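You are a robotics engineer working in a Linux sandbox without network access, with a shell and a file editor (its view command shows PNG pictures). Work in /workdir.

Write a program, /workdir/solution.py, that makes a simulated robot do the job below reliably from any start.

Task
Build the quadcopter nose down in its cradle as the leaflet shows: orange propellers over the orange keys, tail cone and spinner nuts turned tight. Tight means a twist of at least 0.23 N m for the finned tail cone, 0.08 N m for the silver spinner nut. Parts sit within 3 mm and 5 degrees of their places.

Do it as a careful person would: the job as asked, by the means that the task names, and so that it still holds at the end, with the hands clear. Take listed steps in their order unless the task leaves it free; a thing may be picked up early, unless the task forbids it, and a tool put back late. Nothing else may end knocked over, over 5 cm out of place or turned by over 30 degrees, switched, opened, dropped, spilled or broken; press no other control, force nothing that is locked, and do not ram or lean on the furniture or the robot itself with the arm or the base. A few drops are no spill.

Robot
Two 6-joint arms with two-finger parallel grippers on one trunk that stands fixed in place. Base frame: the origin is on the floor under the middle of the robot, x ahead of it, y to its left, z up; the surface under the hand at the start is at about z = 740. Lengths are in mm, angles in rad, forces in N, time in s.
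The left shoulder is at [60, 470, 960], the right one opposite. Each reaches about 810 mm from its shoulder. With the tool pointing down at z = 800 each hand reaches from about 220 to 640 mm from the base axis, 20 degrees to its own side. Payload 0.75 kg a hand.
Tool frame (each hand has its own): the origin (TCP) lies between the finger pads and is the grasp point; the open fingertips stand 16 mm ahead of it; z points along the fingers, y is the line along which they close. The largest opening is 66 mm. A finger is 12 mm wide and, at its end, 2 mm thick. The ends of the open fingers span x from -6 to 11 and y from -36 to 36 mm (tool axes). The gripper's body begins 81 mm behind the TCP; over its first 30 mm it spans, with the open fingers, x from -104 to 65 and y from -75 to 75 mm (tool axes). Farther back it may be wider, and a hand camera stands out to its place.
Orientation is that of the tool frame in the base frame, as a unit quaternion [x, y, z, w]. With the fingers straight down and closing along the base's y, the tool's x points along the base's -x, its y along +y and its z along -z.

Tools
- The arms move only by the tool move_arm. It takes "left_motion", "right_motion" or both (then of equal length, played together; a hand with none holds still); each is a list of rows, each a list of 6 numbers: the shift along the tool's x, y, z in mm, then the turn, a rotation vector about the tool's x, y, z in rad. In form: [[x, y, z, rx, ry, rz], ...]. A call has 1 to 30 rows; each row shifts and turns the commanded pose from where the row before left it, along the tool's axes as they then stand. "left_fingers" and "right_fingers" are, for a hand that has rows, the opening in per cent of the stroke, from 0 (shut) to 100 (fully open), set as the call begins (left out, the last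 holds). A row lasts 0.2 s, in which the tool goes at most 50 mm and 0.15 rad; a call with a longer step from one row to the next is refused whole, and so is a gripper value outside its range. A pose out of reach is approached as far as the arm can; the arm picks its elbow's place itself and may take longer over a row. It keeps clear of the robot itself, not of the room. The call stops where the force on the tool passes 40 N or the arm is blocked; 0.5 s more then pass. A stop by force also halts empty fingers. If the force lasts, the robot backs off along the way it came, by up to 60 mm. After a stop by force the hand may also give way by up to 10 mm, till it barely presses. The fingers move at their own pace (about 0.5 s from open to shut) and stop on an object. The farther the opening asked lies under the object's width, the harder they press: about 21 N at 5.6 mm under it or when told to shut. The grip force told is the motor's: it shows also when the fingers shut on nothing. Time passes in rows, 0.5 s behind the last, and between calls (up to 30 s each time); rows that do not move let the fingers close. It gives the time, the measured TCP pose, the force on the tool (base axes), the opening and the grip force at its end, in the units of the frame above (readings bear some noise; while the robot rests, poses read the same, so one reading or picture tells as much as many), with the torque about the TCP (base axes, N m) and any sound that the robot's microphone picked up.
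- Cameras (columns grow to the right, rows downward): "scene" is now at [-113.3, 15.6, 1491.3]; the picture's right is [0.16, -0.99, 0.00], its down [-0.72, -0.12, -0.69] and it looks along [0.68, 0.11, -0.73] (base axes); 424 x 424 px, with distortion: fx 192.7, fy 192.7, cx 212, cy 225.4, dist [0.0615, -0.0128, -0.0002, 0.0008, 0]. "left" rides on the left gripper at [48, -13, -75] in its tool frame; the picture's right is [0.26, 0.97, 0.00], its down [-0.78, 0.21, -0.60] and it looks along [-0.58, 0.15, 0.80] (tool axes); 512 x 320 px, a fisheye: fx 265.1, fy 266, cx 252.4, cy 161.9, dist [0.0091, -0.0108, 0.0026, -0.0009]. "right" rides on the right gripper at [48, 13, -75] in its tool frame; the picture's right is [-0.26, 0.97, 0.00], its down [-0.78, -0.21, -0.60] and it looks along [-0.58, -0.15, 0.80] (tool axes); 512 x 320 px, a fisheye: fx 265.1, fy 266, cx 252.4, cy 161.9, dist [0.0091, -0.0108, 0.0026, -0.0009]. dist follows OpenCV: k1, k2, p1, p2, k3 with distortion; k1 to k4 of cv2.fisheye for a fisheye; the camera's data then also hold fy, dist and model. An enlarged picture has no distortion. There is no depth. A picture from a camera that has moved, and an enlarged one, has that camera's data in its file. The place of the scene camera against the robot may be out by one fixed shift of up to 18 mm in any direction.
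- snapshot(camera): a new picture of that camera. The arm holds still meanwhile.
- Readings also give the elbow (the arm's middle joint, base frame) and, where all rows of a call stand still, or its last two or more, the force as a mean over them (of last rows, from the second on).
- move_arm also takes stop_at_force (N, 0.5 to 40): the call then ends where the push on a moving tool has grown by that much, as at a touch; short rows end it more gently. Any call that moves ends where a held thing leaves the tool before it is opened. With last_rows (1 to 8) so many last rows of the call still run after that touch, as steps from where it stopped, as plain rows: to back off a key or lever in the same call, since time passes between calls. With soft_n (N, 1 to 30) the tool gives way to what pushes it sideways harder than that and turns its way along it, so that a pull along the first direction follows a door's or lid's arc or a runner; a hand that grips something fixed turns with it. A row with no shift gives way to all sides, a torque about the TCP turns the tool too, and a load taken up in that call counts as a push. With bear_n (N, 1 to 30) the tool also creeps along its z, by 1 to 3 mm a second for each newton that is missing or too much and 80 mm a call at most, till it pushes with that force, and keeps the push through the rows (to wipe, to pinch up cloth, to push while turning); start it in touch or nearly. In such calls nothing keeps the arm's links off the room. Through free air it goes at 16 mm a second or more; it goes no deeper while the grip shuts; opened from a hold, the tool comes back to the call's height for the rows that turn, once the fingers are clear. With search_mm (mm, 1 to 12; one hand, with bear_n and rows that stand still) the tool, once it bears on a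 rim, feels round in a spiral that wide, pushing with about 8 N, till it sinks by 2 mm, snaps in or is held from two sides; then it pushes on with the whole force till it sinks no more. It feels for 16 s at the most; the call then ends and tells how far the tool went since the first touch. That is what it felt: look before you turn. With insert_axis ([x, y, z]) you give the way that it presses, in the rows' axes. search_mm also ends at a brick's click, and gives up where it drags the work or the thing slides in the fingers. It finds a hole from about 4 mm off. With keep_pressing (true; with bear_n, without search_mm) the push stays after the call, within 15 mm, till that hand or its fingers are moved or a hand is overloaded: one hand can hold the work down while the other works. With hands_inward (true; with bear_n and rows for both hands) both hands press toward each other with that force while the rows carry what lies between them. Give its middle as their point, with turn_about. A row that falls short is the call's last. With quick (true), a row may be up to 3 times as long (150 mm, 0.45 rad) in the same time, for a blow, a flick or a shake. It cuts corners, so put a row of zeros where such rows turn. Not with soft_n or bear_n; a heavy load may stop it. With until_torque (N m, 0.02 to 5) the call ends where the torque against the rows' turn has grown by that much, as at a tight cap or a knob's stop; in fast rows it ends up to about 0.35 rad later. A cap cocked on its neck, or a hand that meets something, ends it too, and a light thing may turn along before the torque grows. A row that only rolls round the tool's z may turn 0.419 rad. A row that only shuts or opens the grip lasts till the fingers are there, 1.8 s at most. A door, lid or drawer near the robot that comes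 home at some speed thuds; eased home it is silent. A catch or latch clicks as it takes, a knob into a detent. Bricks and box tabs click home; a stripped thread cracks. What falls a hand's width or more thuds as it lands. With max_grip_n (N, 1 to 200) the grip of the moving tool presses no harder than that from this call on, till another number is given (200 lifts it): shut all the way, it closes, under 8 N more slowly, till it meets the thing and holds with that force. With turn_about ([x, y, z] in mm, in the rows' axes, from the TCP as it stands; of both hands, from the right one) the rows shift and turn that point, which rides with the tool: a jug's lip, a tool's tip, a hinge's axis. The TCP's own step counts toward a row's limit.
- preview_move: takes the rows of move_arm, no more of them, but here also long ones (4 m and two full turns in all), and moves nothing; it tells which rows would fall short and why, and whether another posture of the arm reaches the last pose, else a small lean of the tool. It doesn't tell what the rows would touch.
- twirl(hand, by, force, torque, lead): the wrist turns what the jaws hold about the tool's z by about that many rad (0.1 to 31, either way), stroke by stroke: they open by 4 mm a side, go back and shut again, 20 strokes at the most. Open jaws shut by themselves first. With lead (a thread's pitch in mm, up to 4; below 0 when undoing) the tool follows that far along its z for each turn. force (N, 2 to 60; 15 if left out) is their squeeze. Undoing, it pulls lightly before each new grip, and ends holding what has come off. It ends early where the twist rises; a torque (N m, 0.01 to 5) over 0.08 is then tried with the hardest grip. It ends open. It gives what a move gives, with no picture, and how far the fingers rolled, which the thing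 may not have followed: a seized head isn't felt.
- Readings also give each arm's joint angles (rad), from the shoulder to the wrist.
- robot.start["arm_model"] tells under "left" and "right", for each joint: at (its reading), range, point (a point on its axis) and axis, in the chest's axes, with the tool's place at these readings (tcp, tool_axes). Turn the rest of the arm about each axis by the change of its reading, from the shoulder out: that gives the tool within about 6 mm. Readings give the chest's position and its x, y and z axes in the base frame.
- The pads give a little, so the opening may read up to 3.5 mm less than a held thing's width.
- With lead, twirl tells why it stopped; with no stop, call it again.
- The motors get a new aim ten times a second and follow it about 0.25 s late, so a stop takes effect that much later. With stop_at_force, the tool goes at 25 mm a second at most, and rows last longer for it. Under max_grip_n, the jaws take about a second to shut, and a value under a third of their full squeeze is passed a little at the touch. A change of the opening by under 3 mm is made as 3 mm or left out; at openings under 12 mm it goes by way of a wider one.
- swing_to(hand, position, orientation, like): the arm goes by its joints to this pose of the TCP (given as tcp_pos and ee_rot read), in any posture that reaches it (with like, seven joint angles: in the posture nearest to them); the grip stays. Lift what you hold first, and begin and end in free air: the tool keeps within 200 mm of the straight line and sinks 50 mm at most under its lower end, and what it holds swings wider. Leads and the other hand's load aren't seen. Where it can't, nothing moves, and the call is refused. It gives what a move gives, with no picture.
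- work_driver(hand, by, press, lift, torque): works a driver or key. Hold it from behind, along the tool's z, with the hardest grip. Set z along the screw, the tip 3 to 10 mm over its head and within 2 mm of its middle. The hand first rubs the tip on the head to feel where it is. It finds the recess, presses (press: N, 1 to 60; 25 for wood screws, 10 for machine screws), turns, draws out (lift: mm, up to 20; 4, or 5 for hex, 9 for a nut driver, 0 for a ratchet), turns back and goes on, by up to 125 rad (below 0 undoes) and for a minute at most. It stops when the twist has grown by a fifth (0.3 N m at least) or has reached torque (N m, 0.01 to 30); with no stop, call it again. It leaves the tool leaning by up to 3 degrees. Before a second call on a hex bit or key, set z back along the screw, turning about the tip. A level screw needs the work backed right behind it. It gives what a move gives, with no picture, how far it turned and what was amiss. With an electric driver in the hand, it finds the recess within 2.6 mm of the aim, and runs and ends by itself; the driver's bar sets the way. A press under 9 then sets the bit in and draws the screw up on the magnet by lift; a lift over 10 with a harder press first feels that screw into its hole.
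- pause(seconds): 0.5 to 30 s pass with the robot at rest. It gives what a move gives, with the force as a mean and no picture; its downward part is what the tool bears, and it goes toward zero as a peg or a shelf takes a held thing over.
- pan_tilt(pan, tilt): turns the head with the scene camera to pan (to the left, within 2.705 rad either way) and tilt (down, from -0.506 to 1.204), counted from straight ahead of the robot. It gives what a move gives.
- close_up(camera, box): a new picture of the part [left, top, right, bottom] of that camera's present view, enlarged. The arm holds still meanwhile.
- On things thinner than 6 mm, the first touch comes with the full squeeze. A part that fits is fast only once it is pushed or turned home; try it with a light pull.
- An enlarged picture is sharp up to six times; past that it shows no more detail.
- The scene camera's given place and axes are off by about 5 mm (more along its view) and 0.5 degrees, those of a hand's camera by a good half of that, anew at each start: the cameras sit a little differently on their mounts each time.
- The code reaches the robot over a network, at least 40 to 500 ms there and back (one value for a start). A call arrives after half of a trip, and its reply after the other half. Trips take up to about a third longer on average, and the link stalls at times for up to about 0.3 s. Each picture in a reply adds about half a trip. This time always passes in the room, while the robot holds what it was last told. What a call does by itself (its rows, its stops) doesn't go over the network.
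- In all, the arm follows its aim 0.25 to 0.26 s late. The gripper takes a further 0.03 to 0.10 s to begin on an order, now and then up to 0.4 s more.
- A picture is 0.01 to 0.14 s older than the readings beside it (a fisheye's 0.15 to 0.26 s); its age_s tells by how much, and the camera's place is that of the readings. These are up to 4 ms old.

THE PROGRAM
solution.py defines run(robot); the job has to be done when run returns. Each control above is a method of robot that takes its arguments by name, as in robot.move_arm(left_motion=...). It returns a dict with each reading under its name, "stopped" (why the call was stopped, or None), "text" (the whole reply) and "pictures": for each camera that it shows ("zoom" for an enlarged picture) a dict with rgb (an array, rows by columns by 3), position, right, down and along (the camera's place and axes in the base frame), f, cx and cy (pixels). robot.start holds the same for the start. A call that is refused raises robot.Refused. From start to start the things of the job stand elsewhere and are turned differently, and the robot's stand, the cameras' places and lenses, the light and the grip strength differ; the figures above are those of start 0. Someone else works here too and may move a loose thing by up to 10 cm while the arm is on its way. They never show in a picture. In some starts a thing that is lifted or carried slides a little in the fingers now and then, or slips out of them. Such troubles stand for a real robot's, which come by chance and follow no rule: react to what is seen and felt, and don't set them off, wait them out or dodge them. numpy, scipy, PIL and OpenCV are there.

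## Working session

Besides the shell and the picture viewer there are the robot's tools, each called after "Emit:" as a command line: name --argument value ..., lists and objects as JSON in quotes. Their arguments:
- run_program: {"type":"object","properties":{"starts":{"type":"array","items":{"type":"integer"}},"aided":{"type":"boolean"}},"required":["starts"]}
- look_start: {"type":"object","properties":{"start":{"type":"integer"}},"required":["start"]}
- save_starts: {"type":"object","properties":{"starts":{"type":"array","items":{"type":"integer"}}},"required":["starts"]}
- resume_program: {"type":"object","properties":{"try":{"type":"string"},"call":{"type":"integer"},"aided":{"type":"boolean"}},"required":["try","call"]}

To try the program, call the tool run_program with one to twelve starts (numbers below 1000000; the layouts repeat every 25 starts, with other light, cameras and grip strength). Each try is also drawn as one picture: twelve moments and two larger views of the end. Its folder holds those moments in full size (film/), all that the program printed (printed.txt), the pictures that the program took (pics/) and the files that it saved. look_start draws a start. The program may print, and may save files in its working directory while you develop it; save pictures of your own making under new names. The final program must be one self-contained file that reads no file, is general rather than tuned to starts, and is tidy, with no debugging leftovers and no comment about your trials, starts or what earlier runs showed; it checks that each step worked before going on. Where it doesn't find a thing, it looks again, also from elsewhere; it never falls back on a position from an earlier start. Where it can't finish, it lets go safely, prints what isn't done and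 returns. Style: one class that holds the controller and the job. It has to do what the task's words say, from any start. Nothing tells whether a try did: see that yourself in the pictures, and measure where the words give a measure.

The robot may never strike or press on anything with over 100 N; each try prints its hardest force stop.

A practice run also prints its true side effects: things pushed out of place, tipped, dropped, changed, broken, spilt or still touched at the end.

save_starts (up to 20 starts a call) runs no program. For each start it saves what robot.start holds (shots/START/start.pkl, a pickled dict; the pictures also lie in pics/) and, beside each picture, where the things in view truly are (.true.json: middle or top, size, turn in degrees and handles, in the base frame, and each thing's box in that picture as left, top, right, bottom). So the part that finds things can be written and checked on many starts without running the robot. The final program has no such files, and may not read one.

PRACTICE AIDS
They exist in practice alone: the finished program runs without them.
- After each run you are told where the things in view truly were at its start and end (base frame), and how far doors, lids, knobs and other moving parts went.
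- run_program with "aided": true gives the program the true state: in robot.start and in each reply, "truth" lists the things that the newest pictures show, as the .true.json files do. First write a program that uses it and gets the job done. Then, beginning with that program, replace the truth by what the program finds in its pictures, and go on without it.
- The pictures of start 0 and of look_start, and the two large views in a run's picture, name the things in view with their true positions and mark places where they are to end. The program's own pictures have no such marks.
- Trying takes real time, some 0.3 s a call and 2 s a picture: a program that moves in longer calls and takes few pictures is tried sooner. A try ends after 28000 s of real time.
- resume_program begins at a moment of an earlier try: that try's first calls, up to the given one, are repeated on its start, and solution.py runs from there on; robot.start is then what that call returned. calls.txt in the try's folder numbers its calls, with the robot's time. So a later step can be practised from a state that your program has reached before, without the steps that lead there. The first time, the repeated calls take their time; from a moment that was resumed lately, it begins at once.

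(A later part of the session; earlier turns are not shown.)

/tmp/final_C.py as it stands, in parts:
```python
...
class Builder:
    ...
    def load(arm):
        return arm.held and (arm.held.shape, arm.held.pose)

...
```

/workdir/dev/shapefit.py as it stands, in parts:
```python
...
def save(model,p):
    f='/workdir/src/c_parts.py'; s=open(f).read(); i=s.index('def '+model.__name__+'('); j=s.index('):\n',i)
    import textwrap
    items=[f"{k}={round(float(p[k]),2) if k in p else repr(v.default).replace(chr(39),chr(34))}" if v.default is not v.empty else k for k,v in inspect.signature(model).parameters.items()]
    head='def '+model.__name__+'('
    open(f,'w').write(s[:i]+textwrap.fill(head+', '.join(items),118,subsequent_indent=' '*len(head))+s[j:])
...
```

Emit:
run_program --starts '[300,301,310,311,315,317,318,320,322,324]'

```text
start 300: the program ran to its end; ended at 2406 s after 1595 calls; force stops 0; side effects: none; picture: runs/062_start300/film.png
truly, at the start (base frame, mm): keyed fuselage middle [483.0, -61.0, 832.0], turned -90.0 degrees; green slim pack middle [548.0, 71.0, 770.0], turned 57.0 degrees; round controller middle [372.0, 56.0, 753.0], turned -172.0 degrees; motor wing middle [306.0, 296.0, 775.0], turned -82.0 degrees; orange propeller middle [353.0, -62.0, 761.0], turned -70.0 degrees; motor wing middle [594.0, 470.0, 777.0], turned 45.0 degrees; white propeller middle [354.0, -169.0, 761.0], turned -70.0 degrees; motor wing middle [513.0, 271.0, 775.0], turned -178.0 degrees; orange propeller middle [403.0, -62.0, 761.0], turned -70.0 degrees; motor wing middle [542.0, 173.0, 775.0], turned 101.0 degrees; white propeller middle [404.0, -169.0, 761.0], turned -70.0 degrees; finned tail cone middle [676.0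, -133.0, 775.0], turned -110.0 degrees; silver spinner nut middle [599.0, -335.0, 749.0], turned -121.0 degrees; silver spinner nut middle [319.0, 125.0, 749.0], turned -112.0 degrees; silver spinner nut middle [400.0, -314.0, 749.0], turned 31.0 degrees; silver spinner nut middle [413.0, -254.0, 755.0], turned -63.0 degrees
truly, at the end (base frame, mm): keyed fuselage middle [440.0, 150.0, 838.0], turned 89.0 degrees; green slim pack middle [439.0, 149.0, 885.0], turned 89.0 degrees; round controller middle [437.0, 149.0, 929.0], turned -1.0 degrees; motor wing middle [437.0, 79.0, 914.0], turned -91.0 degrees; orange propeller middle [436.0, 43.0, 943.0], turned -46.0 degrees; motor wing middle [439.0, 218.0, 915.0], turned 89.0 degrees; white propeller middle [332.0, 149.0, 942.0], turned 58.0 degrees; motor wing middle [508.0, 148.0, 916.0], turned -1.0 degrees; orange propeller middle [439.0, 254.0, 945.0], turned -33.0 degrees; motor wing middle [369.0, 150.0, 913.0], turned 179.0 degrees; white propeller middle [543.0, 147.0, 947.0], turned -67.0 degrees; finned tail cone middle [437.0, 148.0, 959.0], turned -151.0 degrees; silver spinner nut middle [436.0, 43.0, 956.0], turned -84.0 degrees; silver spinner nut middle [332.0, 149.0, 955.0], turned -70.0 degrees; silver spinner nut middle [439.0, 254.0, 958.0], turned 104.0 degrees; silver spinner nut middle [543.0, 147.0, 959.0], turned -8.0 degrees
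The cone is tight, at 1.17 N m.
A nut is tight, at 0.25 N m.
A nut is tight, at 0.24 N m.
A nut is tight, at 0.29 N m.
A nut is tight, at 0.30 N m.
The quadcopter is built.

start 301: the program ran to its end; ended at 2944 s after 1677 calls; force stops 0; side effects: none; picture: runs/062_start301/film.png
truly, at the start (base frame, mm): keyed fuselage middle [568.0, -332.0, 832.0], turned -94.0 degrees; green slim pack middle [383.0, -587.0, 770.0], turned -148.0 degrees; round controller middle [580.0, -590.0, 753.0], turned 48.0 degrees; motor wing middle [367.0, 22.0, 775.0], turned 76.0 degrees; orange propeller middle [438.0, -324.0, 761.0], turned -74.0 degrees; motor wing middle [331.0, -151.0, 775.0], turned -20.0 degrees; white propeller middle [431.0, -430.0, 761.0], turned -74.0 degrees; motor wing middle [560.0, 165.0, 785.0], turned 141.0 degrees; orange propeller middle [488.0, -327.0, 761.0], turned -74.0 degrees; motor wing middle [678.0, 236.0, 775.0], turned -164.0 degrees; white propeller middle [481.0, -433.0, 761.0], turned -74.0 degrees; finned tail cone middle [706.0, -463.0, 775.0], turned 178.0 degrees; silver spinner nut middle [759.0, -357.0, 749.0], turned 92.0 degrees; silver spinner nut middle [422.0, -238.0, 749.0], turned 122.0 degrees; silver spinner nut middle [343.0, -291.0, 755.0], turned -14.0 degrees; silver spinner nut middle [376.0, -232.0, 749.0], turned -62.0 degrees
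truly, at the end (base frame, mm): keyed fuselage middle [490.0, -100.0, 838.0], turned -91.0 degrees; round controller middle [490.0, -101.0, 929.0], turned -1.0 degrees; motor wing middle [491.0, -31.0, 915.0], turned 89.0 degrees; orange propeller middle [489.0, -206.0, 944.0], turned 35.0 degrees; motor wing middle [559.0, -101.0, 915.0], turned -1.0 degrees; white propeller middle [384.0, -100.0, 944.0], turned 45.0 degrees; motor wing middle [489.0, -170.0, 914.0], turned -91.0 degrees; orange propeller middle [491.0, 5.0, 945.0], turned -137.0 degrees; motor wing middle [420.0, -100.0, 914.0], turned 179.0 degrees; white propeller middle [595.0, -102.0, 945.0], turned -143.0 degrees; finned tail cone middle [490.0, -101.0, 959.0], turned 134.0 degrees; silver spinner nut middle [384.0, -100.0, 956.0], turned 145.0 degrees; silver spinner nut middle [488.0, -206.0, 956.0], turned -24.0 degrees; silver spinner nut middle [595.0, -102.0, 957.0], turned 114.0 degrees; silver spinner nut middle [491.0, 5.0, 957.0], turned -97.0 degrees; craft parts holder middle [463.0, -400.0, 752.0], turned -94.0 degrees
The cone is tight, at 1.85 N m.
Setback: the right hand is kept from the nut.
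A nut is tight, at 0.18 N m.
A nut is tight, at 0.20 N m.
A nut is tight, at 0.26 N m.
A nut is tight, at 0.25 N m.
The quadcopter is built.

start 310: the program ran to its end; ended at 2587 s after 1728 calls; force stops 0; side effects: none; picture: runs/062_start310/film.png
truly, at the start (base frame, mm): keyed fuselage middle [510.0, 25.0, 832.0], turned -90.0 degrees; green slim pack middle [303.0, 51.0, 776.0], turned 159.0 degrees; round controller middle [390.0, -221.0, 753.0], turned -62.0 degrees; motor wing middle [540.0, 430.0, 775.0], turned -8.0 degrees; orange propeller middle [380.0, 25.0, 761.0], turned -70.0 degrees; motor wing middle [395.0, 574.0, 758.0], turned -148.0 degrees; white propeller middle [380.0, -82.0, 761.0], turned -70.0 degrees; motor wing middle [547.0, 335.0, 775.0], turned -11.0 degrees; orange propeller middle [430.0, 25.0, 761.0], turned -70.0 degrees; motor wing middle [330.0, 415.0, 775.0], turned 118.0 degrees; white propeller middle [430.0, -82.0, 761.0], turned -70.0 degrees; finned tail cone middle [293.0, 158.0, 775.0], turned -131.0 degrees; silver spinner nut middle [482.0, -37.0, 755.0], turned -138.0 degrees; silver spinner nut middle [381.0, 139.0, 749.0], turned 101.0 degrees; craft parts holder middle [410.0, -50.0, 752.0], turned -90.0 degrees; wing holder middle [439.0, 586.0, 755.0], turned -71.0 degrees
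truly, at the end (base frame, mm): keyed fuselage middle [440.0, 250.0, 838.0], turned 89.0 degrees; green slim pack middle [439.0, 249.0, 885.0], turned 179.0 degrees; round controller middle [438.0, 248.0, 929.0], turned -1.0 degrees; motor wing middle [438.0, 179.0, 914.0], turned -91.0 degrees; orange propeller middle [436.0, 143.0, 943.0], turned -45.0 degrees; motor wing middle [369.0, 250.0, 913.0], turned 179.0 degrees; white propeller middle [544.0, 247.0, 946.0], turned -16.0 degrees; motor wing middle [508.0, 248.0, 916.0], turned -1.0 degrees; orange propeller middle [439.0, 354.0, 946.0], turned -34.0 degrees; motor wing middle [440.0, 318.0, 915.0], turned 89.0 degrees; white propeller middle [333.0, 250.0, 942.0], turned -35.0 degrees; finned tail cone middle [438.0, 248.0, 959.0], turned -166.0 degrees; silver spinner nut middle [544.0, 247.0, 959.0], turned -5.0 degrees; silver spinner nut middle [439.0, 354.0, 958.0], turned -121.0 degrees; silver spinner nut middle [436.0, 143.0, 956.0], turned -146.0 degrees; silver spinner nut middle [332.0, 250.0, 955.0], turned 92.0 degrees
The cone is tight, at 1.65 N m.
A nut is tight, at 0.31 N m.
A nut is tight, at 0.29 N m.
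A nut is tight, at 0.30 N m.
A nut is tight, at 0.27 N m.
The quadcopter is built.

start 311: the program ran to its end; ended at 3163 s after 1946 calls; force stops 0; side effects: none; picture: runs/062_start311/film.png
truly, at the start (base frame, mm): keyed fuselage middle [594.0, -106.0, 832.0], turned -90.0 degrees; green slim pack middle [342.0, 77.0, 770.0], turned 38.0 degrees; round controller middle [349.0, -10.0, 753.0], turned -109.0 degrees; motor wing middle [561.0, 247.0, 775.0], turned -2.0 degrees; orange propeller middle [464.0, -105.0, 761.0], turned -70.0 degrees; motor wing middle [346.0, 339.0, 777.0], turned -64.0 degrees; white propeller middle [464.0, -212.0, 761.0], turned -70.0 degrees; motor wing middle [554.0, 495.0, 777.0], turned 56.0 degrees; orange propeller middle [514.0, -105.0, 761.0], turned -70.0 degrees; motor wing middle [580.0, 175.0, 775.0], turned 142.0 degrees; white propeller middle [514.0, -212.0, 761.0], turned -70.0 degrees; finned tail cone middle [646.0, -312.0, 778.0], turned 72.0 degrees; silver spinner nut middle [361.0, 220.0, 749.0], turned -163.0 degrees; silver spinner nut middle [265.0, -343.0, 749.0], turned -41.0 degrees; silver spinner nut middle [374.0, -383.0, 749.0], turned 38.0 degrees; craft parts holder middle [494.0, -180.0, 752.0], turned -90.0 degrees
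truly, at the end (base frame, mm): keyed fuselage middle [490.0, 100.0, 838.0], turned -91.0 degrees; green slim pack middle [490.0, 99.0, 885.0], turned -91.0 degrees; round controller middle [489.0, 99.0, 929.0], turned -91.0 degrees; motor wing middle [488.0, 30.0, 914.0], turned -91.0 degrees; orange propeller middle [487.0, -6.0, 944.0], turned -136.0 degrees; motor wing middle [490.0, 169.0, 915.0], turned 89.0 degrees; white propeller middle [383.0, 100.0, 943.0], turned 55.0 degrees; motor wing middle [419.0, 100.0, 913.0], turned 179.0 degrees; orange propeller middle [490.0, 204.0, 945.0], turned 150.0 degrees; motor wing middle [558.0, 98.0, 916.0], turned -1.0 degrees; white propeller middle [594.0, 98.0, 946.0], turned -45.0 degrees; finned tail cone middle [488.0, 99.0, 959.0], turned 75.0 degrees; silver spinner nut middle [487.0, -7.0, 956.0], turned -57.0 degrees; silver spinner nut middle [594.0, 98.0, 959.0], turned 160.0 degrees; silver spinner nut middle [382.0, 100.0, 955.0], turned -162.0 degrees; silver spinner nut middle [490.0, 205.0, 958.0], turned 164.0 degrees
The cone is tight, at 1.43 N m.
Setback: the right arm was stopped: stopped in row 6 (right hand): the held thing left the tool; the commanded pose is now the measured one.
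A nut is tight, at 0.16 N m.
A nut is tight, at 0.16 N m.
A nut is tight, at 0.19 N m.
A nut is tight, at 0.17 N m.
The quadcopter is built.

start 315: the program ran to its end; ended at 2900 s after 1799 calls; force stops 0; side effects: none; picture: runs/062_start315/film.png
truly, at the start (base frame, mm): keyed fuselage middle [510.0, -206.0, 832.0], turned -84.0 degrees; green slim pack middle [411.0, -64.0, 770.0], turned 6.0 degrees; round controller middle [569.0, -360.0, 759.0], turned -4.0 degrees; motor wing middle [473.0, 330.0, 758.0], turned -107.0 degrees; orange propeller middle [381.0, -220.0, 761.0], turned -64.0 degrees; motor wing middle [384.0, 373.0, 777.0], turned 131.0 degrees; white propeller middle [392.0, -326.0, 761.0], turned -64.0 degrees; motor wing middle [685.0, 284.0, 775.0], turned 106.0 degrees; orange propeller middle [430.0, -215.0, 761.0], turned -64.0 degrees; motor wing middle [614.0, 160.0, 775.0], turned 70.0 degrees; white propeller middle [441.0, -321.0, 761.0], turned -64.0 degrees; finned tail cone middle [608.0, -78.0, 775.0], turned 56.0 degrees; silver spinner nut middle [258.0, -98.0, 749.0], turned -81.0 degrees; silver spinner nut middle [300.0, 37.0, 749.0], turned -136.0 degrees; silver spinner nut middle [519.0, -125.0, 749.0], turned -52.0 degrees; silver spinner nut middle [280.0, -327.0, 755.0], turned -98.0 degrees
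truly, at the end (base frame, mm): keyed fuselage middle [490.0, 50.0, 838.0], turned 89.0 degrees; green slim pack middle [490.0, 50.0, 885.0], turned -1.0 degrees; motor wing middle [420.0, 50.0, 914.0], turned 179.0 degrees; orange propeller middle [491.0, 155.0, 945.0], turned 147.0 degrees; motor wing middle [559.0, 49.0, 915.0], turned -1.0 degrees; white propeller middle [384.0, 50.0, 944.0], turned -135.0 degrees; motor wing middle [491.0, 119.0, 915.0], turned 89.0 degrees; orange propeller middle [488.0, -56.0, 944.0], turned -164.0 degrees; motor wing middle [489.0, -20.0, 914.0], turned -91.0 degrees; white propeller middle [595.0, 48.0, 945.0], turned -132.0 degrees; finned tail cone middle [489.0, 49.0, 959.0], turned -31.0 degrees; silver spinner nut middle [384.0, 51.0, 956.0], turned -39.0 degrees; silver spinner nut middle [488.0, -56.0, 956.0], turned -157.0 degrees; silver spinner nut middle [491.0, 155.0, 957.0], turned -8.0 degrees; silver spinner nut middle [595.0, 48.0, 958.0], turned -157.0 degrees; wing holder middle [409.0, 296.0, 755.0], turned -95.0 degrees
Setback: the fuselage is not where it was.
The cone is tight, at 1.88 N m.
A nut is tight, at 0.26 N m.
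A nut is tight, at 0.27 N m.
A nut is tight, at 0.22 N m.
A nut is tight, at 0.26 N m.
The quadcopter is built.

start 317: the program ran to its end; ended at 2898 s after 1745 calls; force stops 3, the hardest at 44 N; side effects: none; picture: runs/062_start317/film.png
truly, at the start (base frame, mm): keyed fuselage middle [490.0, -159.0, 832.0], turned -90.0 degrees; green slim pack middle [555.0, -307.0, 773.0], turned -44.0 degrees; round controller middle [254.0, -155.0, 759.0], turned 23.0 degrees; motor wing middle [295.0, 288.0, 762.0], turned -11.0 degrees; orange propeller middle [360.0, -159.0, 761.0], turned -70.0 degrees; motor wing middle [418.0, 167.0, 775.0], turned -84.0 degrees; white propeller middle [360.0, -266.0, 761.0], turned -70.0 degrees; motor wing middle [361.0, 456.0, 775.0], turned -23.0 degrees; orange propeller middle [410.0, -159.0, 761.0], turned -70.0 degrees; motor wing middle [597.0, 247.0, 775.0], turned 77.0 degrees; white propeller middle [410.0, -266.0, 761.0], turned -70.0 degrees; finned tail cone middle [370.0, -448.0, 775.0], turned 48.0 degrees; silver spinner nut middle [327.0, 114.0, 749.0], turned 45.0 degrees; silver spinner nut middle [493.0, -62.0, 749.0], turned -160.0 degrees; silver spinner nut middle [479.0, -331.0, 755.0], turned 35.0 degrees; silver spinner nut middle [396.0, -53.0, 749.0], turned -160.0 degrees
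truly, at the end (base frame, mm): keyed fuselage middle [440.0, 50.0, 838.0], turned -91.0 degrees; round controller middle [441.0, 50.0, 929.0], turned -91.0 degrees; motor wing middle [441.0, 119.0, 914.0], turned 89.0 degrees; orange propeller middle [439.0, -55.0, 944.0], turned 47.0 degrees; motor wing middle [510.0, 49.0, 915.0], turned -1.0 degrees; white propeller middle [546.0, 49.0, 944.0], turned 65.0 degrees; motor wing middle [439.0, -20.0, 914.0], turned -91.0 degrees; orange propeller middle [442.0, 155.0, 944.0], turned -144.0 degrees; motor wing middle [371.0, 51.0, 914.0], turned 179.0 degrees; white propeller middle [335.0, 51.0, 944.0], turned 55.0 degrees; finned tail cone middle [440.0, 50.0, 959.0], turned 134.0 degrees; silver spinner nut middle [439.0, -56.0, 957.0], turned 121.0 degrees; silver spinner nut middle [334.0, 51.0, 957.0], turned 173.0 degrees; silver spinner nut middle [546.0, 48.0, 957.0], turned -55.0 degrees; silver spinner nut middle [442.0, 156.0, 957.0], turned -95.0 degrees; wing holder middle [410.0, 335.0, 755.0], turned -90.0 degrees
Setback: the left arm was stopped: stopped in row 5 (left hand): the held thing left the tool; the commanded pose is now the measured one.
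The cone is tight, at 1.28 N m.
Setback: the right arm was stopped: stopped in row 4 (right hand): the force on the tool passed its limit at 44 N (the readings are from after the stop); the commanded pose is now the measured one.
A nut is tight, at 0.19 N m.
Setback: the right arm was stopped: stopped in row 4 (right hand): the held thing left the tool; the commanded pose is now the measured one.
A nut is tight, at 0.25 N m.
A nut is tight, at 0.20 N m.
A nut is tight, at 0.18 N m.
The quadcopter is built.

start 318: the program ran to its end; ended at 5776 s after 3951 calls; force stops 0; side effects: none; picture: runs/062_start318/film.png
truly, at the start (base frame, mm): keyed fuselage middle [610.0, -175.0, 832.0], turned -90.0 degrees; green slim pack middle [352.0, 13.0, 770.0], turned 118.0 degrees; round controller middle [410.0, -65.0, 753.0], turned -128.0 degrees; motor wing middle [468.0, 234.0, 777.0], turned -87.0 degrees; orange propeller middle [480.0, -175.0, 761.0], turned -70.0 degrees; motor wing middle [399.0, 91.0, 775.0], turned -17.0 degrees; white propeller middle [480.0, -282.0, 761.0], turned -70.0 degrees; motor wing middle [360.0, 351.0, 757.0], turned 17.0 degrees; orange propeller middle [530.0, -175.0, 761.0], turned -70.0 degrees; motor wing middle [608.0, 297.0, 785.0], turned -128.0 degrees; white propeller middle [530.0, -282.0, 761.0], turned -70.0 degrees; finned tail cone middle [498.0, -452.0, 775.0], turned 6.0 degrees; silver spinner nut middle [309.0, 89.0, 749.0], turned -155.0 degrees; silver spinner nut middle [577.0, -328.0, 755.0], turned 5.0 degrees; silver spinner nut middle [411.0, -285.0, 755.0], turned 122.0 degrees; silver spinner nut middle [356.0, -274.0, 749.0], turned 121.0 degrees
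truly, at the end (base frame, mm): keyed fuselage middle [540.0, 50.0, 838.0], turned -90.0 degrees; green slim pack middle [541.0, 50.0, 885.0], turned 90.0 degrees; round controller middle [540.0, 50.0, 929.0], turned 0.0 degrees; motor wing middle [540.0, -19.0, 915.0], turned -90.0 degrees; orange propeller middle [540.0, 156.0, 944.0], turned -43.0 degrees; motor wing middle [610.0, 50.0, 915.0], turned 0.0 degrees; white propeller middle [646.0, 49.0, 944.0], turned -75.0 degrees; motor wing middle [471.0, 50.0, 914.0], turned 180.0 degrees; orange propeller middle [540.0, -55.0, 945.0], turned -159.0 degrees; motor wing middle [540.0, 120.0, 914.0], turned 90.0 degrees; white propeller middle [435.0, 50.0, 944.0], turned -135.0 degrees; finned tail cone middle [540.0, 50.0, 959.0], turned 60.0 degrees; silver spinner nut middle [540.0, -55.0, 957.0], turned 157.0 degrees; silver spinner nut middle [646.0, 50.0, 957.0], turned 52.0 degrees; silver spinner nut middle [540.0, 156.0, 956.0], turned 174.0 degrees; silver spinner nut middle [434.0, 51.0, 957.0], turned 20.0 degrees
Setback: the fuselage has slipped out.
Setback: the left arm was stopped: stopped in row 7 (left hand): the held thing left the tool; the commanded pose is now the measured one.
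The cone is tight, at 1.06 N m.
Setback: the right arm does not reach.
Setback: the left arm does not reach.
Setback: the fingers missed the nut.
Setback: the left arm does not reach.
Setback: the fingers missed the nut.
Setback: the left arm does not reach.
Setback: the left arm does not reach.
Setback: the fingers missed the nut.
A nut is tight, at 0.23 N m.
A nut is tight, at 0.34 N m.
A nut is tight, at 0.26 N m.
A nut is tight, at 0.32 N m.
The quadcopter is built.

start 320: the program ran to its end; ended at 3123 s after 1641 calls; force stops 0; side effects: none; picture: runs/062_start320/film.png
truly, at the start (base frame, mm): keyed fuselage middle [560.0, -125.0, 832.0], turned -90.0 degrees; green slim pack middle [500.0, -20.0, 770.0], turned -55.0 degrees; round controller middle [315.0, -389.0, 753.0], turned 23.0 degrees; motor wing middle [317.0, 252.0, 775.0], turned -162.0 degrees; orange propeller middle [430.0, -125.0, 761.0], turned -70.0 degrees; motor wing middle [406.0, 176.0, 778.0], turned 162.0 degrees; white propeller middle [430.0, -232.0, 761.0], turned -70.0 degrees; motor wing middle [639.0, 334.0, 775.0], turned -97.0 degrees; orange propeller middle [480.0, -125.0, 761.0], turned -70.0 degrees; motor wing middle [602.0, 189.0, 775.0], turned -7.0 degrees; white propeller middle [480.0, -232.0, 761.0], turned -70.0 degrees; finned tail cone middle [439.0, -432.0, 775.0], turned 116.0 degrees; silver spinner nut middle [316.0, -5.0, 749.0], turned -107.0 degrees; silver spinner nut middle [401.0, 18.0, 749.0], turned -20.0 degrees; silver spinner nut middle [546.0, -269.0, 755.0], turned 97.0 degrees; silver spinner nut middle [651.0, -174.0, 749.0], turned -139.0 degrees
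truly, at the end (base frame, mm): keyed fuselage middle [490.0, 100.0, 838.0], turned -91.0 degrees; motor wing middle [491.0, 168.0, 915.0], turned 89.0 degrees; orange propeller middle [488.0, -7.0, 943.0], turned 28.0 degrees; motor wing middle [489.0, 29.0, 914.0], turned -91.0 degrees; white propeller middle [595.0, 96.0, 945.0], turned -74.0 degrees; motor wing middle [420.0, 100.0, 914.0], turned 179.0 degrees; orange propeller middle [492.0, 204.0, 946.0], turned -20.0 degrees; motor wing middle [559.0, 97.0, 915.0], turned -1.0 degrees; white propeller middle [384.0, 100.0, 944.0], turned -118.0 degrees; finned tail cone middle [490.0, 98.0, 959.0], turned -16.0 degrees; silver spinner nut middle [488.0, -7.0, 956.0], turned -147.0 degrees; silver spinner nut middle [492.0, 204.0, 958.0], turned 39.0 degrees; silver spinner nut middle [595.0, 96.0, 957.0], turned 171.0 degrees; silver spinner nut middle [384.0, 100.0, 957.0], turned -98.0 degrees; wing holder middle [460.0, 385.0, 755.0], turned -90.0 degrees
The cone is tight, at 1.85 N m.
A nut is tight, at 0.18 N m.
A nut is tight, at 0.22 N m.
A nut is tight, at 0.25 N m.
A nut is tight, at 0.18 N m.
The quadcopter is built.

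start 322: the program ran to its end; ended at 3175 s after 2043 calls; force stops 0; side effects: none; picture: runs/062_start322/film.png
truly, at the start (base frame, mm): keyed fuselage middle [513.0, -120.0, 832.0], turned -92.0 degrees; green slim pack middle [312.0, 85.0, 770.0], turned 13.0 degrees; round controller middle [543.0, -273.0, 759.0], turned -18.0 degrees; motor wing middle [472.0, 508.0, 777.0], turned 148.0 degrees; orange propeller middle [383.0, -116.0, 761.0], turned -72.0 degrees; motor wing middle [434.0, 330.0, 777.0], turned -86.0 degrees; white propeller middle [379.0, -223.0, 761.0], turned -72.0 degrees; motor wing middle [542.0, 241.0, 775.0], turned -19.0 degrees; orange propeller middle [433.0, -118.0, 761.0], turned -72.0 degrees; motor wing middle [382.0, 405.0, 763.0], turned 42.0 degrees; white propeller middle [429.0, -224.0, 761.0], turned -72.0 degrees; finned tail cone middle [429.0, -334.0, 778.0], turned -99.0 degrees; silver spinner nut middle [407.0, 143.0, 747.0], turned -82.0 degrees; silver spinner nut middle [552.0, -5.0, 749.0], turned -123.0 degrees; silver spinner nut middle [283.0, -205.0, 755.0], turned 74.0 degrees; silver spinner nut middle [350.0, -398.0, 749.0], turned 17.0 degrees
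truly, at the end (base frame, mm): keyed fuselage middle [490.0, 100.0, 838.0], turned 89.0 degrees; green slim pack middle [491.0, 100.0, 884.0], turned -1.0 degrees; round controller middle [490.0, 100.0, 929.0], turned 89.0 degrees; motor wing middle [489.0, 30.0, 914.0], turned -91.0 degrees; orange propeller middle [492.0, 205.0, 944.0], turned -29.0 degrees; motor wing middle [491.0, 169.0, 914.0], turned 89.0 degrees; white propeller middle [595.0, 98.0, 945.0], turned -139.0 degrees; motor wing middle [560.0, 99.0, 915.0], turned -1.0 degrees; orange propeller middle [489.0, -5.0, 944.0], turned -144.0 degrees; motor wing middle [421.0, 101.0, 914.0], turned 179.0 degrees; white propeller middle [384.0, 101.0, 944.0], turned 59.0 degrees; finned tail cone middle [490.0, 100.0, 959.0], turned 59.0 degrees; silver spinner nut middle [489.0, -6.0, 957.0], turned -94.0 degrees; silver spinner nut middle [384.0, 101.0, 957.0], turned -129.0 degrees; silver spinner nut middle [596.0, 98.0, 957.0], turned 123.0 degrees; silver spinner nut middle [491.0, 206.0, 957.0], turned 143.0 degrees
Setback: the left arm was stopped: stopped in row 5 (left hand): the held thing left the tool; the commanded pose is now the measured one.
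Setback: the cone has slipped out.
The cone is tight, at 1.11 N m.
Setback: the left arm was stopped: stopped in row 1 (left hand): the held thing left the tool; the commanded pose is now the measured one.
A nut is tight, at 0.13 N m.
A nut is tight, at 0.19 N m.
Setback: the right arm was stopped: stopped in row 6 (right hand): the held thing left the tool; the commanded pose is now the measured one.
A nut is tight, at 0.18 N m.
A nut is tight, at 0.19 N m.
The quadcopter is built.

start 324: the program ran to its end; ended at 3202 s after 2208 calls; force stops 0; side effects: none; picture: runs/062_start324/film.png
truly, at the start (base frame, mm): keyed fuselage middle [560.0, -175.0, 832.0], turned -90.0 degrees; green slim pack middle [393.0, -464.0, 770.0], turned -43.0 degrees; round controller middle [584.0, -62.0, 753.0], turned -133.0 degrees; motor wing middle [611.0, 141.0, 775.0], turned -58.0 degrees; orange propeller middle [430.0, -175.0, 761.0], turned -70.0 degrees; motor wing middle [531.0, 413.0, 778.0], turned -41.0 degrees; white propeller middle [430.0, -282.0, 761.0], turned -70.0 degrees; motor wing middle [481.0, 193.0, 775.0], turned 89.0 degrees; orange propeller middle [480.0, -175.0, 761.0], turned -70.0 degrees; motor wing middle [325.0, 78.0, 775.0], turned -38.0 degrees; white propeller middle [480.0, -282.0, 761.0], turned -70.0 degrees; finned tail cone middle [734.0, -348.0, 775.0], turned -129.0 degrees; silver spinner nut middle [478.0, -56.0, 749.0], turned 112.0 degrees; silver spinner nut middle [289.0, -174.0, 749.0], turned 34.0 degrees; silver spinner nut middle [493.0, -26.0, 747.0], turned 180.0 degrees; silver spinner nut middle [470.0, -105.0, 749.0], turned -100.0 degrees
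truly, at the end (base frame, mm): keyed fuselage middle [490.0, 50.0, 838.0], turned -91.0 degrees; green slim pack middle [489.0, 49.0, 885.0], turned -91.0 degrees; motor wing middle [491.0, 118.0, 915.0], turned 89.0 degrees; orange propeller middle [492.0, 154.0, 946.0], turned -79.0 degrees; motor wing middle [420.0, 50.0, 914.0], turned 179.0 degrees; white propeller middle [594.0, 46.0, 945.0], turned -107.0 degrees; motor wing middle [559.0, 47.0, 915.0], turned -1.0 degrees; orange propeller middle [487.0, -57.0, 943.0], turned 24.0 degrees; motor wing middle [488.0, -21.0, 914.0], turned -91.0 degrees; white propeller middle [384.0, 50.0, 944.0], turned -104.0 degrees; finned tail cone middle [489.0, 48.0, 959.0], turned -151.0 degrees; silver spinner nut middle [491.0, 154.0, 958.0], turned 35.0 degrees; silver spinner nut middle [595.0, 46.0, 958.0], turned 88.0 degrees; silver spinner nut middle [383.0, 50.0, 956.0], turned -23.0 degrees; silver spinner nut middle [487.0, -58.0, 955.0], turned -102.0 degrees; wing holder middle [409.0, 359.0, 755.0], turned -99.0 degrees
The cone is tight, at 0.64 N m.
Setback: the right arm does not reach.
Setback: the left arm was stopped: stopped in row 9 (left hand): the held thing left the tool; the commanded pose is now the measured one.
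A nut is tight, at 0.18 N m.
A nut is tight, at 0.19 N m.
A nut is tight, at 0.23 N m.
A nut is tight, at 0.23 N m.
The quadcopter is built.
```

```bash
cd /workdir; cmp solution.py /tmp/final_C.py && echo same; python3 -c "
from PIL import Image, ImageDraw
import glob
ds=sorted(glob.glob('runs/062_start*'))
for part in (0,1):
    W=Image.new('RGB',(1280,2000))
    for i,d in enumerate(ds[5*part:5*part+5]):
        im=Image.open(d+'/film.png').crop((0,600,1280,1000)); ImageDraw.Draw(im).text((3,3),d[-3:],fill='white'); W.paste(im,(0,400*i))
    W.save(f'v/end62_{part}.png')
"; ls runs/062_start317; grep -n -i "stop" runs/062_start317/calls.txt | head; for d in runs/062_*; do echo $d $(ls $d/pics | wc -l) $(ls $d/film | tail -1); done
```

```text
same
calls.txt
film
film.png
pics
printed.txt
solution.py
runs/062_start300 1478 11_2406s.png
runs/062_start301 1460 11_2944s.png
runs/062_start310 1616 11_2587s.png
runs/062_start311 1710 11_3163s.png
runs/062_start315 1618 11_2900s.png
runs/062_start317 1558 11_2898s.png
runs/062_start318 2580 11_5776s.png
runs/062_start320 1420 11_3123s.png
runs/062_start322 1742 11_3175s.png
runs/062_start324 1952 11_3202s.png
```

View /workdir/v/end62_0.png

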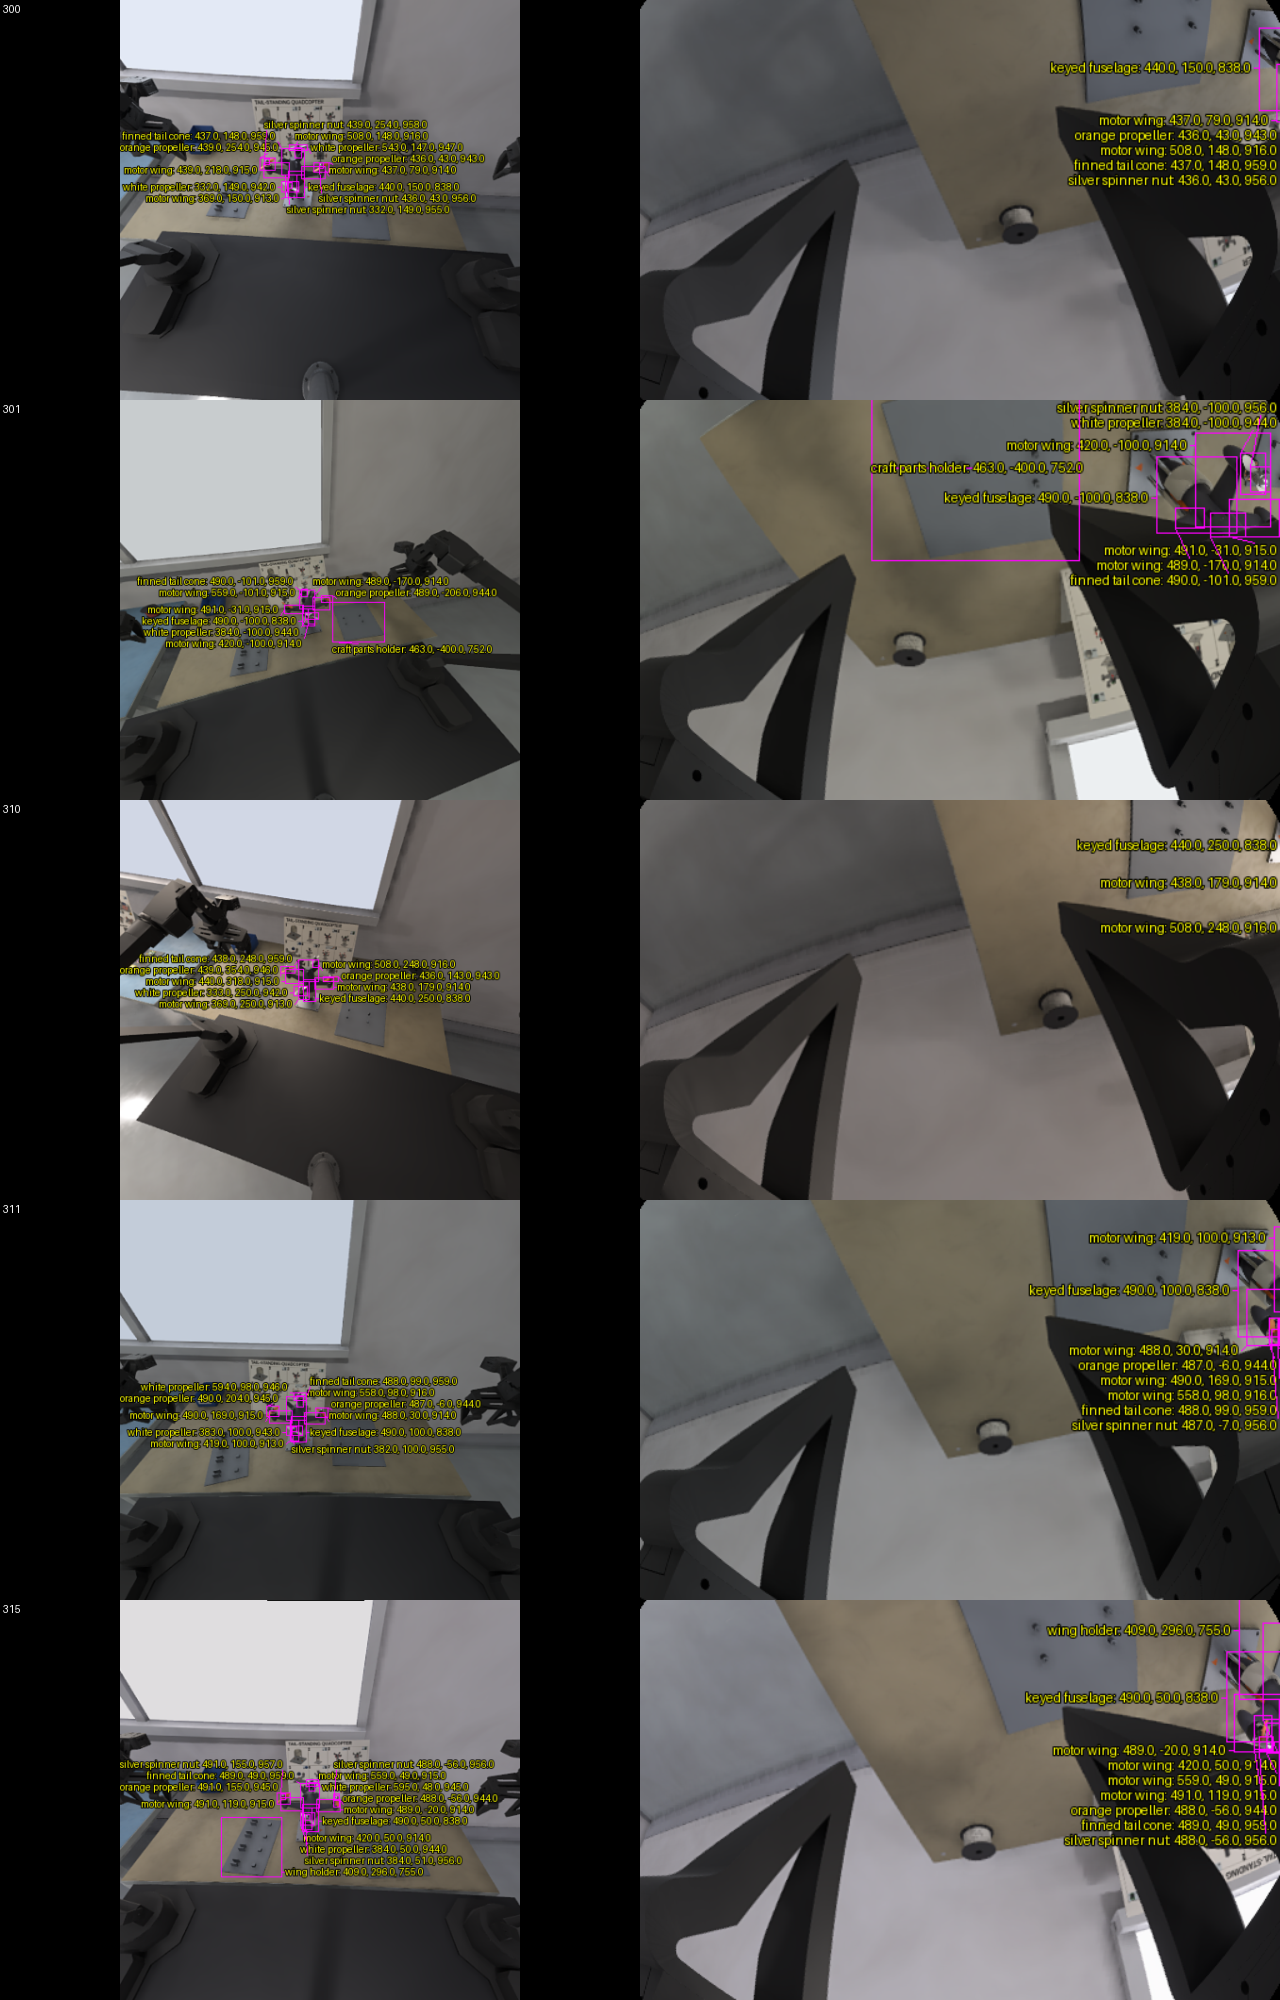

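View /workdir/v/end62_1.png

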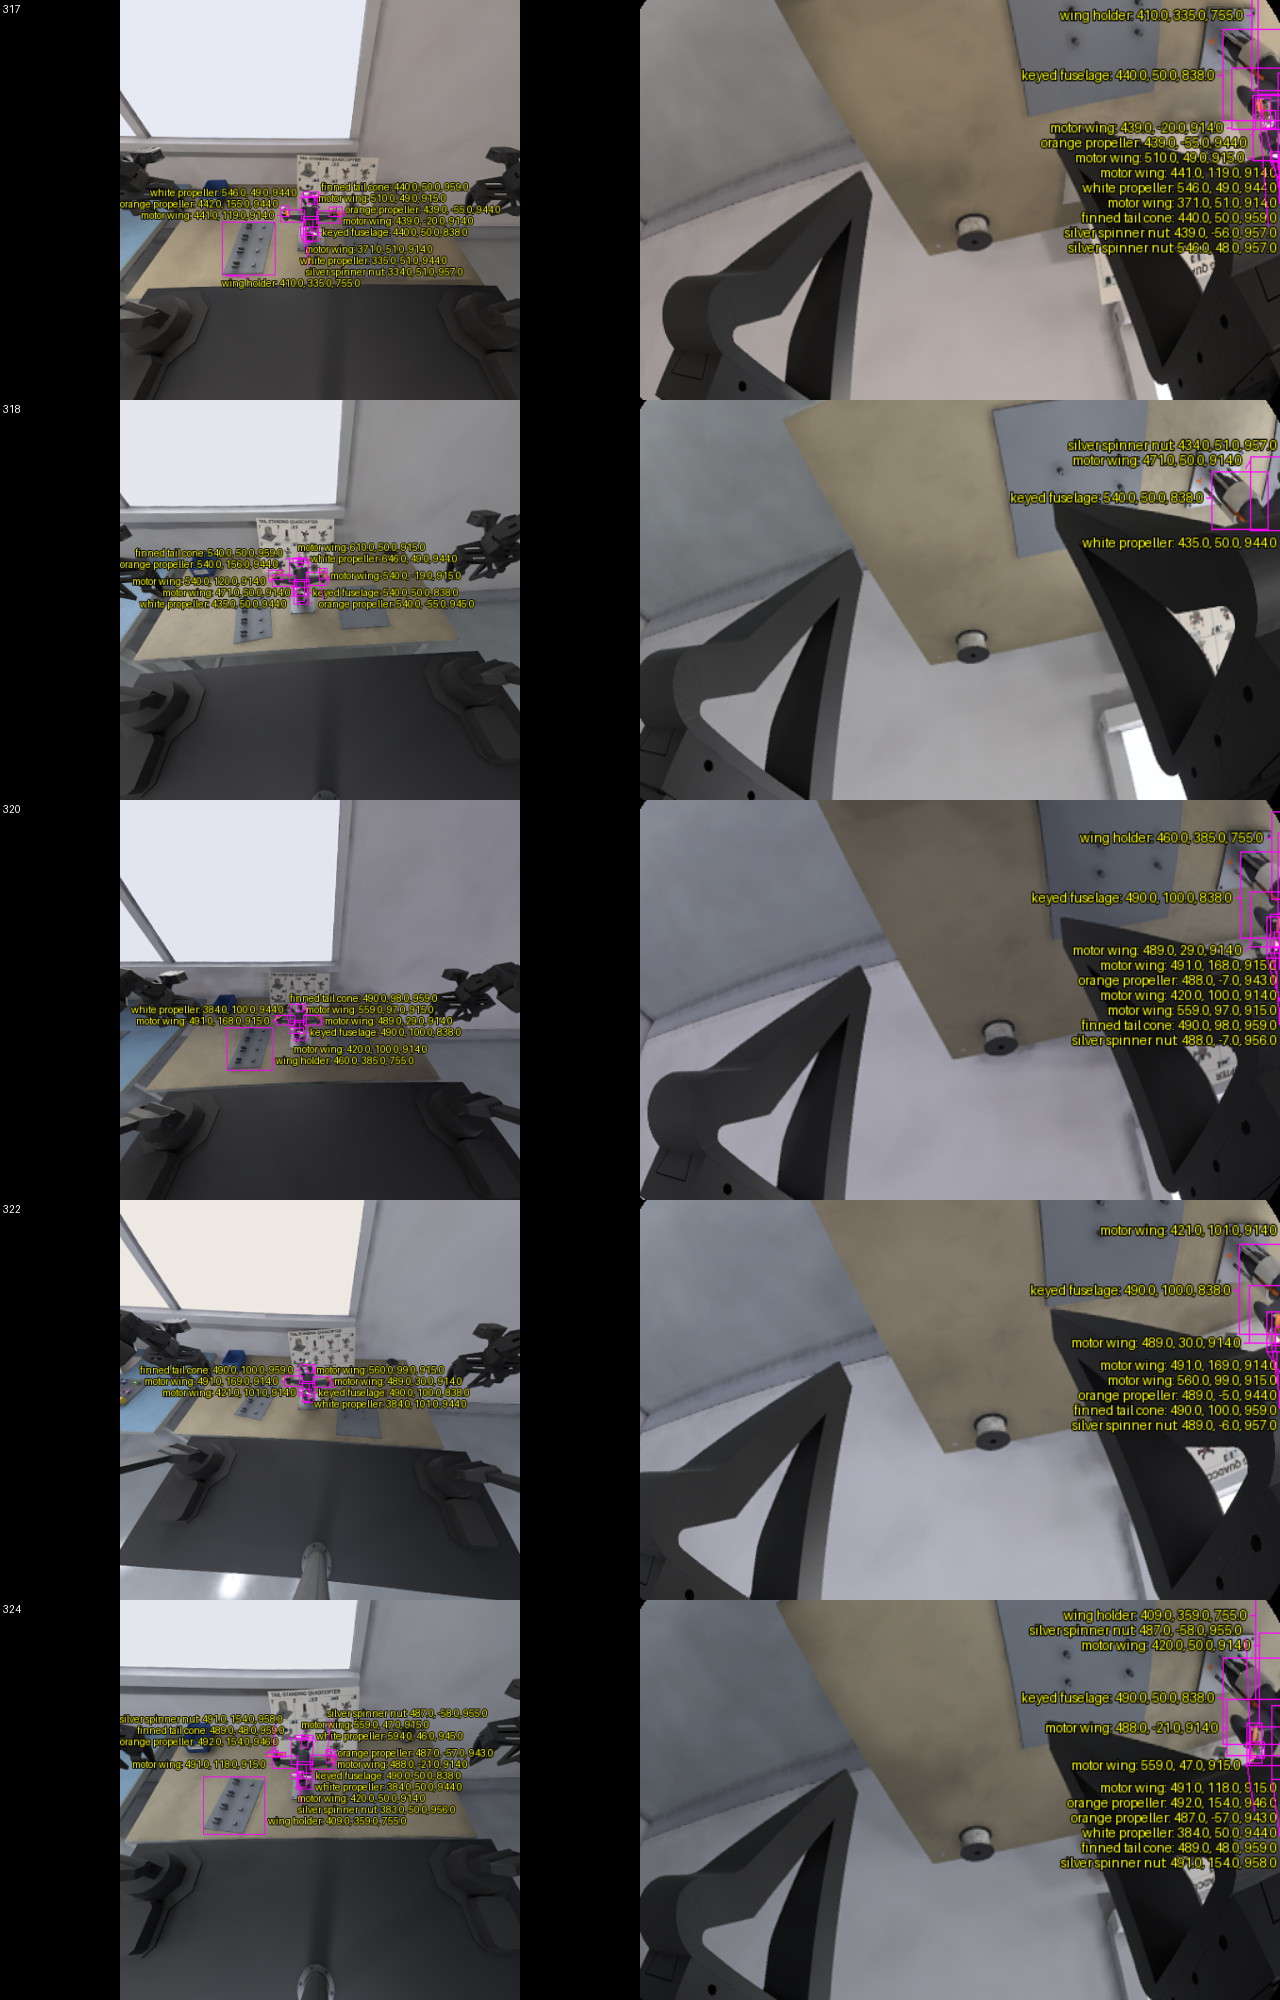

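```bash
cd /workdir; cat > /tmp/inside.py <<'E'
import glob,cv2,numpy as np,json,re
from PIL import Image, ImageDraw
W=Image.new('RGB',(1500,1500))
for r,(n,c) in enumerate({301:(490,-100),315:(490,50),317:(440,50),320:(490,100),324:(490,50)}.items()):
    fs=sorted(glob.glob(f'runs/062_start{n}/pics/*_zoom.png'),key=lambda f:int(re.findall(r'(\d+)_zoom',f)[0])); G=[];B=[]
    for f in fs:
        j=json.load(open(f[:-3]+'json')); p=np.array(j['position']); d=np.array([*c,925.])-p
        if np.linalg.norm(d)>260 or d@np.array(j['along'])/np.linalg.norm(d)<.97: continue
        h=cv2.cvtColor(cv2.imread(f),cv2.COLOR_BGR2HSV); a,b=h.shape[:2]; h=h[a//4:3*a//4,b//4:3*b//4]
        if ((h[...,0]>55)&(h[...,0]<90)&(h[...,1]>90)&(h[...,2]>30)).mean()>.004: G.append(f)
        if ((h[...,0]>100)&(h[...,0]<120)&(h[...,1]>130)&(h[...,2]>40)).mean()>.06: B.append(f)
    print(n,[x[-12:-9] for x in G],[x[-12:-9] for x in B])
    for k,f in enumerate(G[-2:]+B[-3:]):
        im=Image.open(f).convert('RGB').resize((300,300)); ImageDraw.Draw(im).text((3,3),f'{n} {f[-13:-9]}',fill='yellow'); W.paste(im,(300*k,300*r))
W.save('v/inside.png')
E
python3 /tmp/inside.py; grep -n "swing_to" runs/062_start317/calls.txt; cat runs/062_start317/printed.txt; ls runs/062_start317/film
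```

```text
301 ['518', '520', '521', '531', '534', '537', '538', '549', '551', '552', '561', '563', '564', '570', '571'] ['622', '623', '633', '634']
315 ['578', '580', '581', '590', '591', '603', '604', '615', '616', '626', '627'] []
317 ['564', '565', '571', '572'] ['590', '592', '604', '616', '617', '623', '629', '646', '652', '658', '673', '674', '684', '685']
320 ['019', '156', '396', '489', '491', '492', '501', '502', '516', '517', '529', '537', '538'] ['208', '212', '246', '606', '607']
324 ['638', '641', '654', '655', '666', '667', '678', '679', '686', '687', '693', '694', '696', '697'] ['734', '735', '736', '752', '753', '764', '765', '772', '773', '778', '779', '790', '791', '799', '800']
1:1 0.9 s swing_to
2:2 1.8 s swing_to
293:293 425.7 s swing_to
621:621 801.7 s swing_to
1053:1053 1325.7 s swing_to
1056:1056 1329.5 s swing_to
1058:1058 1332.5 s swing_to
1061:1061 1336.3 s swing_to
1063:1063 1339.0 s swing_to
1351:1351 2036.5 s swing_to
1712:1712 2848.4 s swing_to
Setback: the left arm was stopped: stopped in row 5 (left hand): the held thing left the tool; the commanded pose is now the measured one.
The cone is tight, at 1.28 N m.
Setback: the right arm was stopped: stopped in row 4 (right hand): the force on the tool passed its limit at 44 N (the readings are from after the stop); the commanded pose is now the measured one.
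A nut is tight, at 0.19 N m.
Setback: the right arm was stopped: stopped in row 4 (right hand): the held thing left the tool; the commanded pose is now the measured one.
A nut is tight, at 0.25 N m.
A nut is tight, at 0.20 N m.
A nut is tight, at 0.18 N m.
The quadcopter is built.
00_0s.png
01_94s.png
02_158s.png
03_263s.png
04_406s.png
05_630s.png
06_1017s.png
07_1258s.png
08_1552s.png
09_1918s.png
10_2364s.png
11_2898s.png
```

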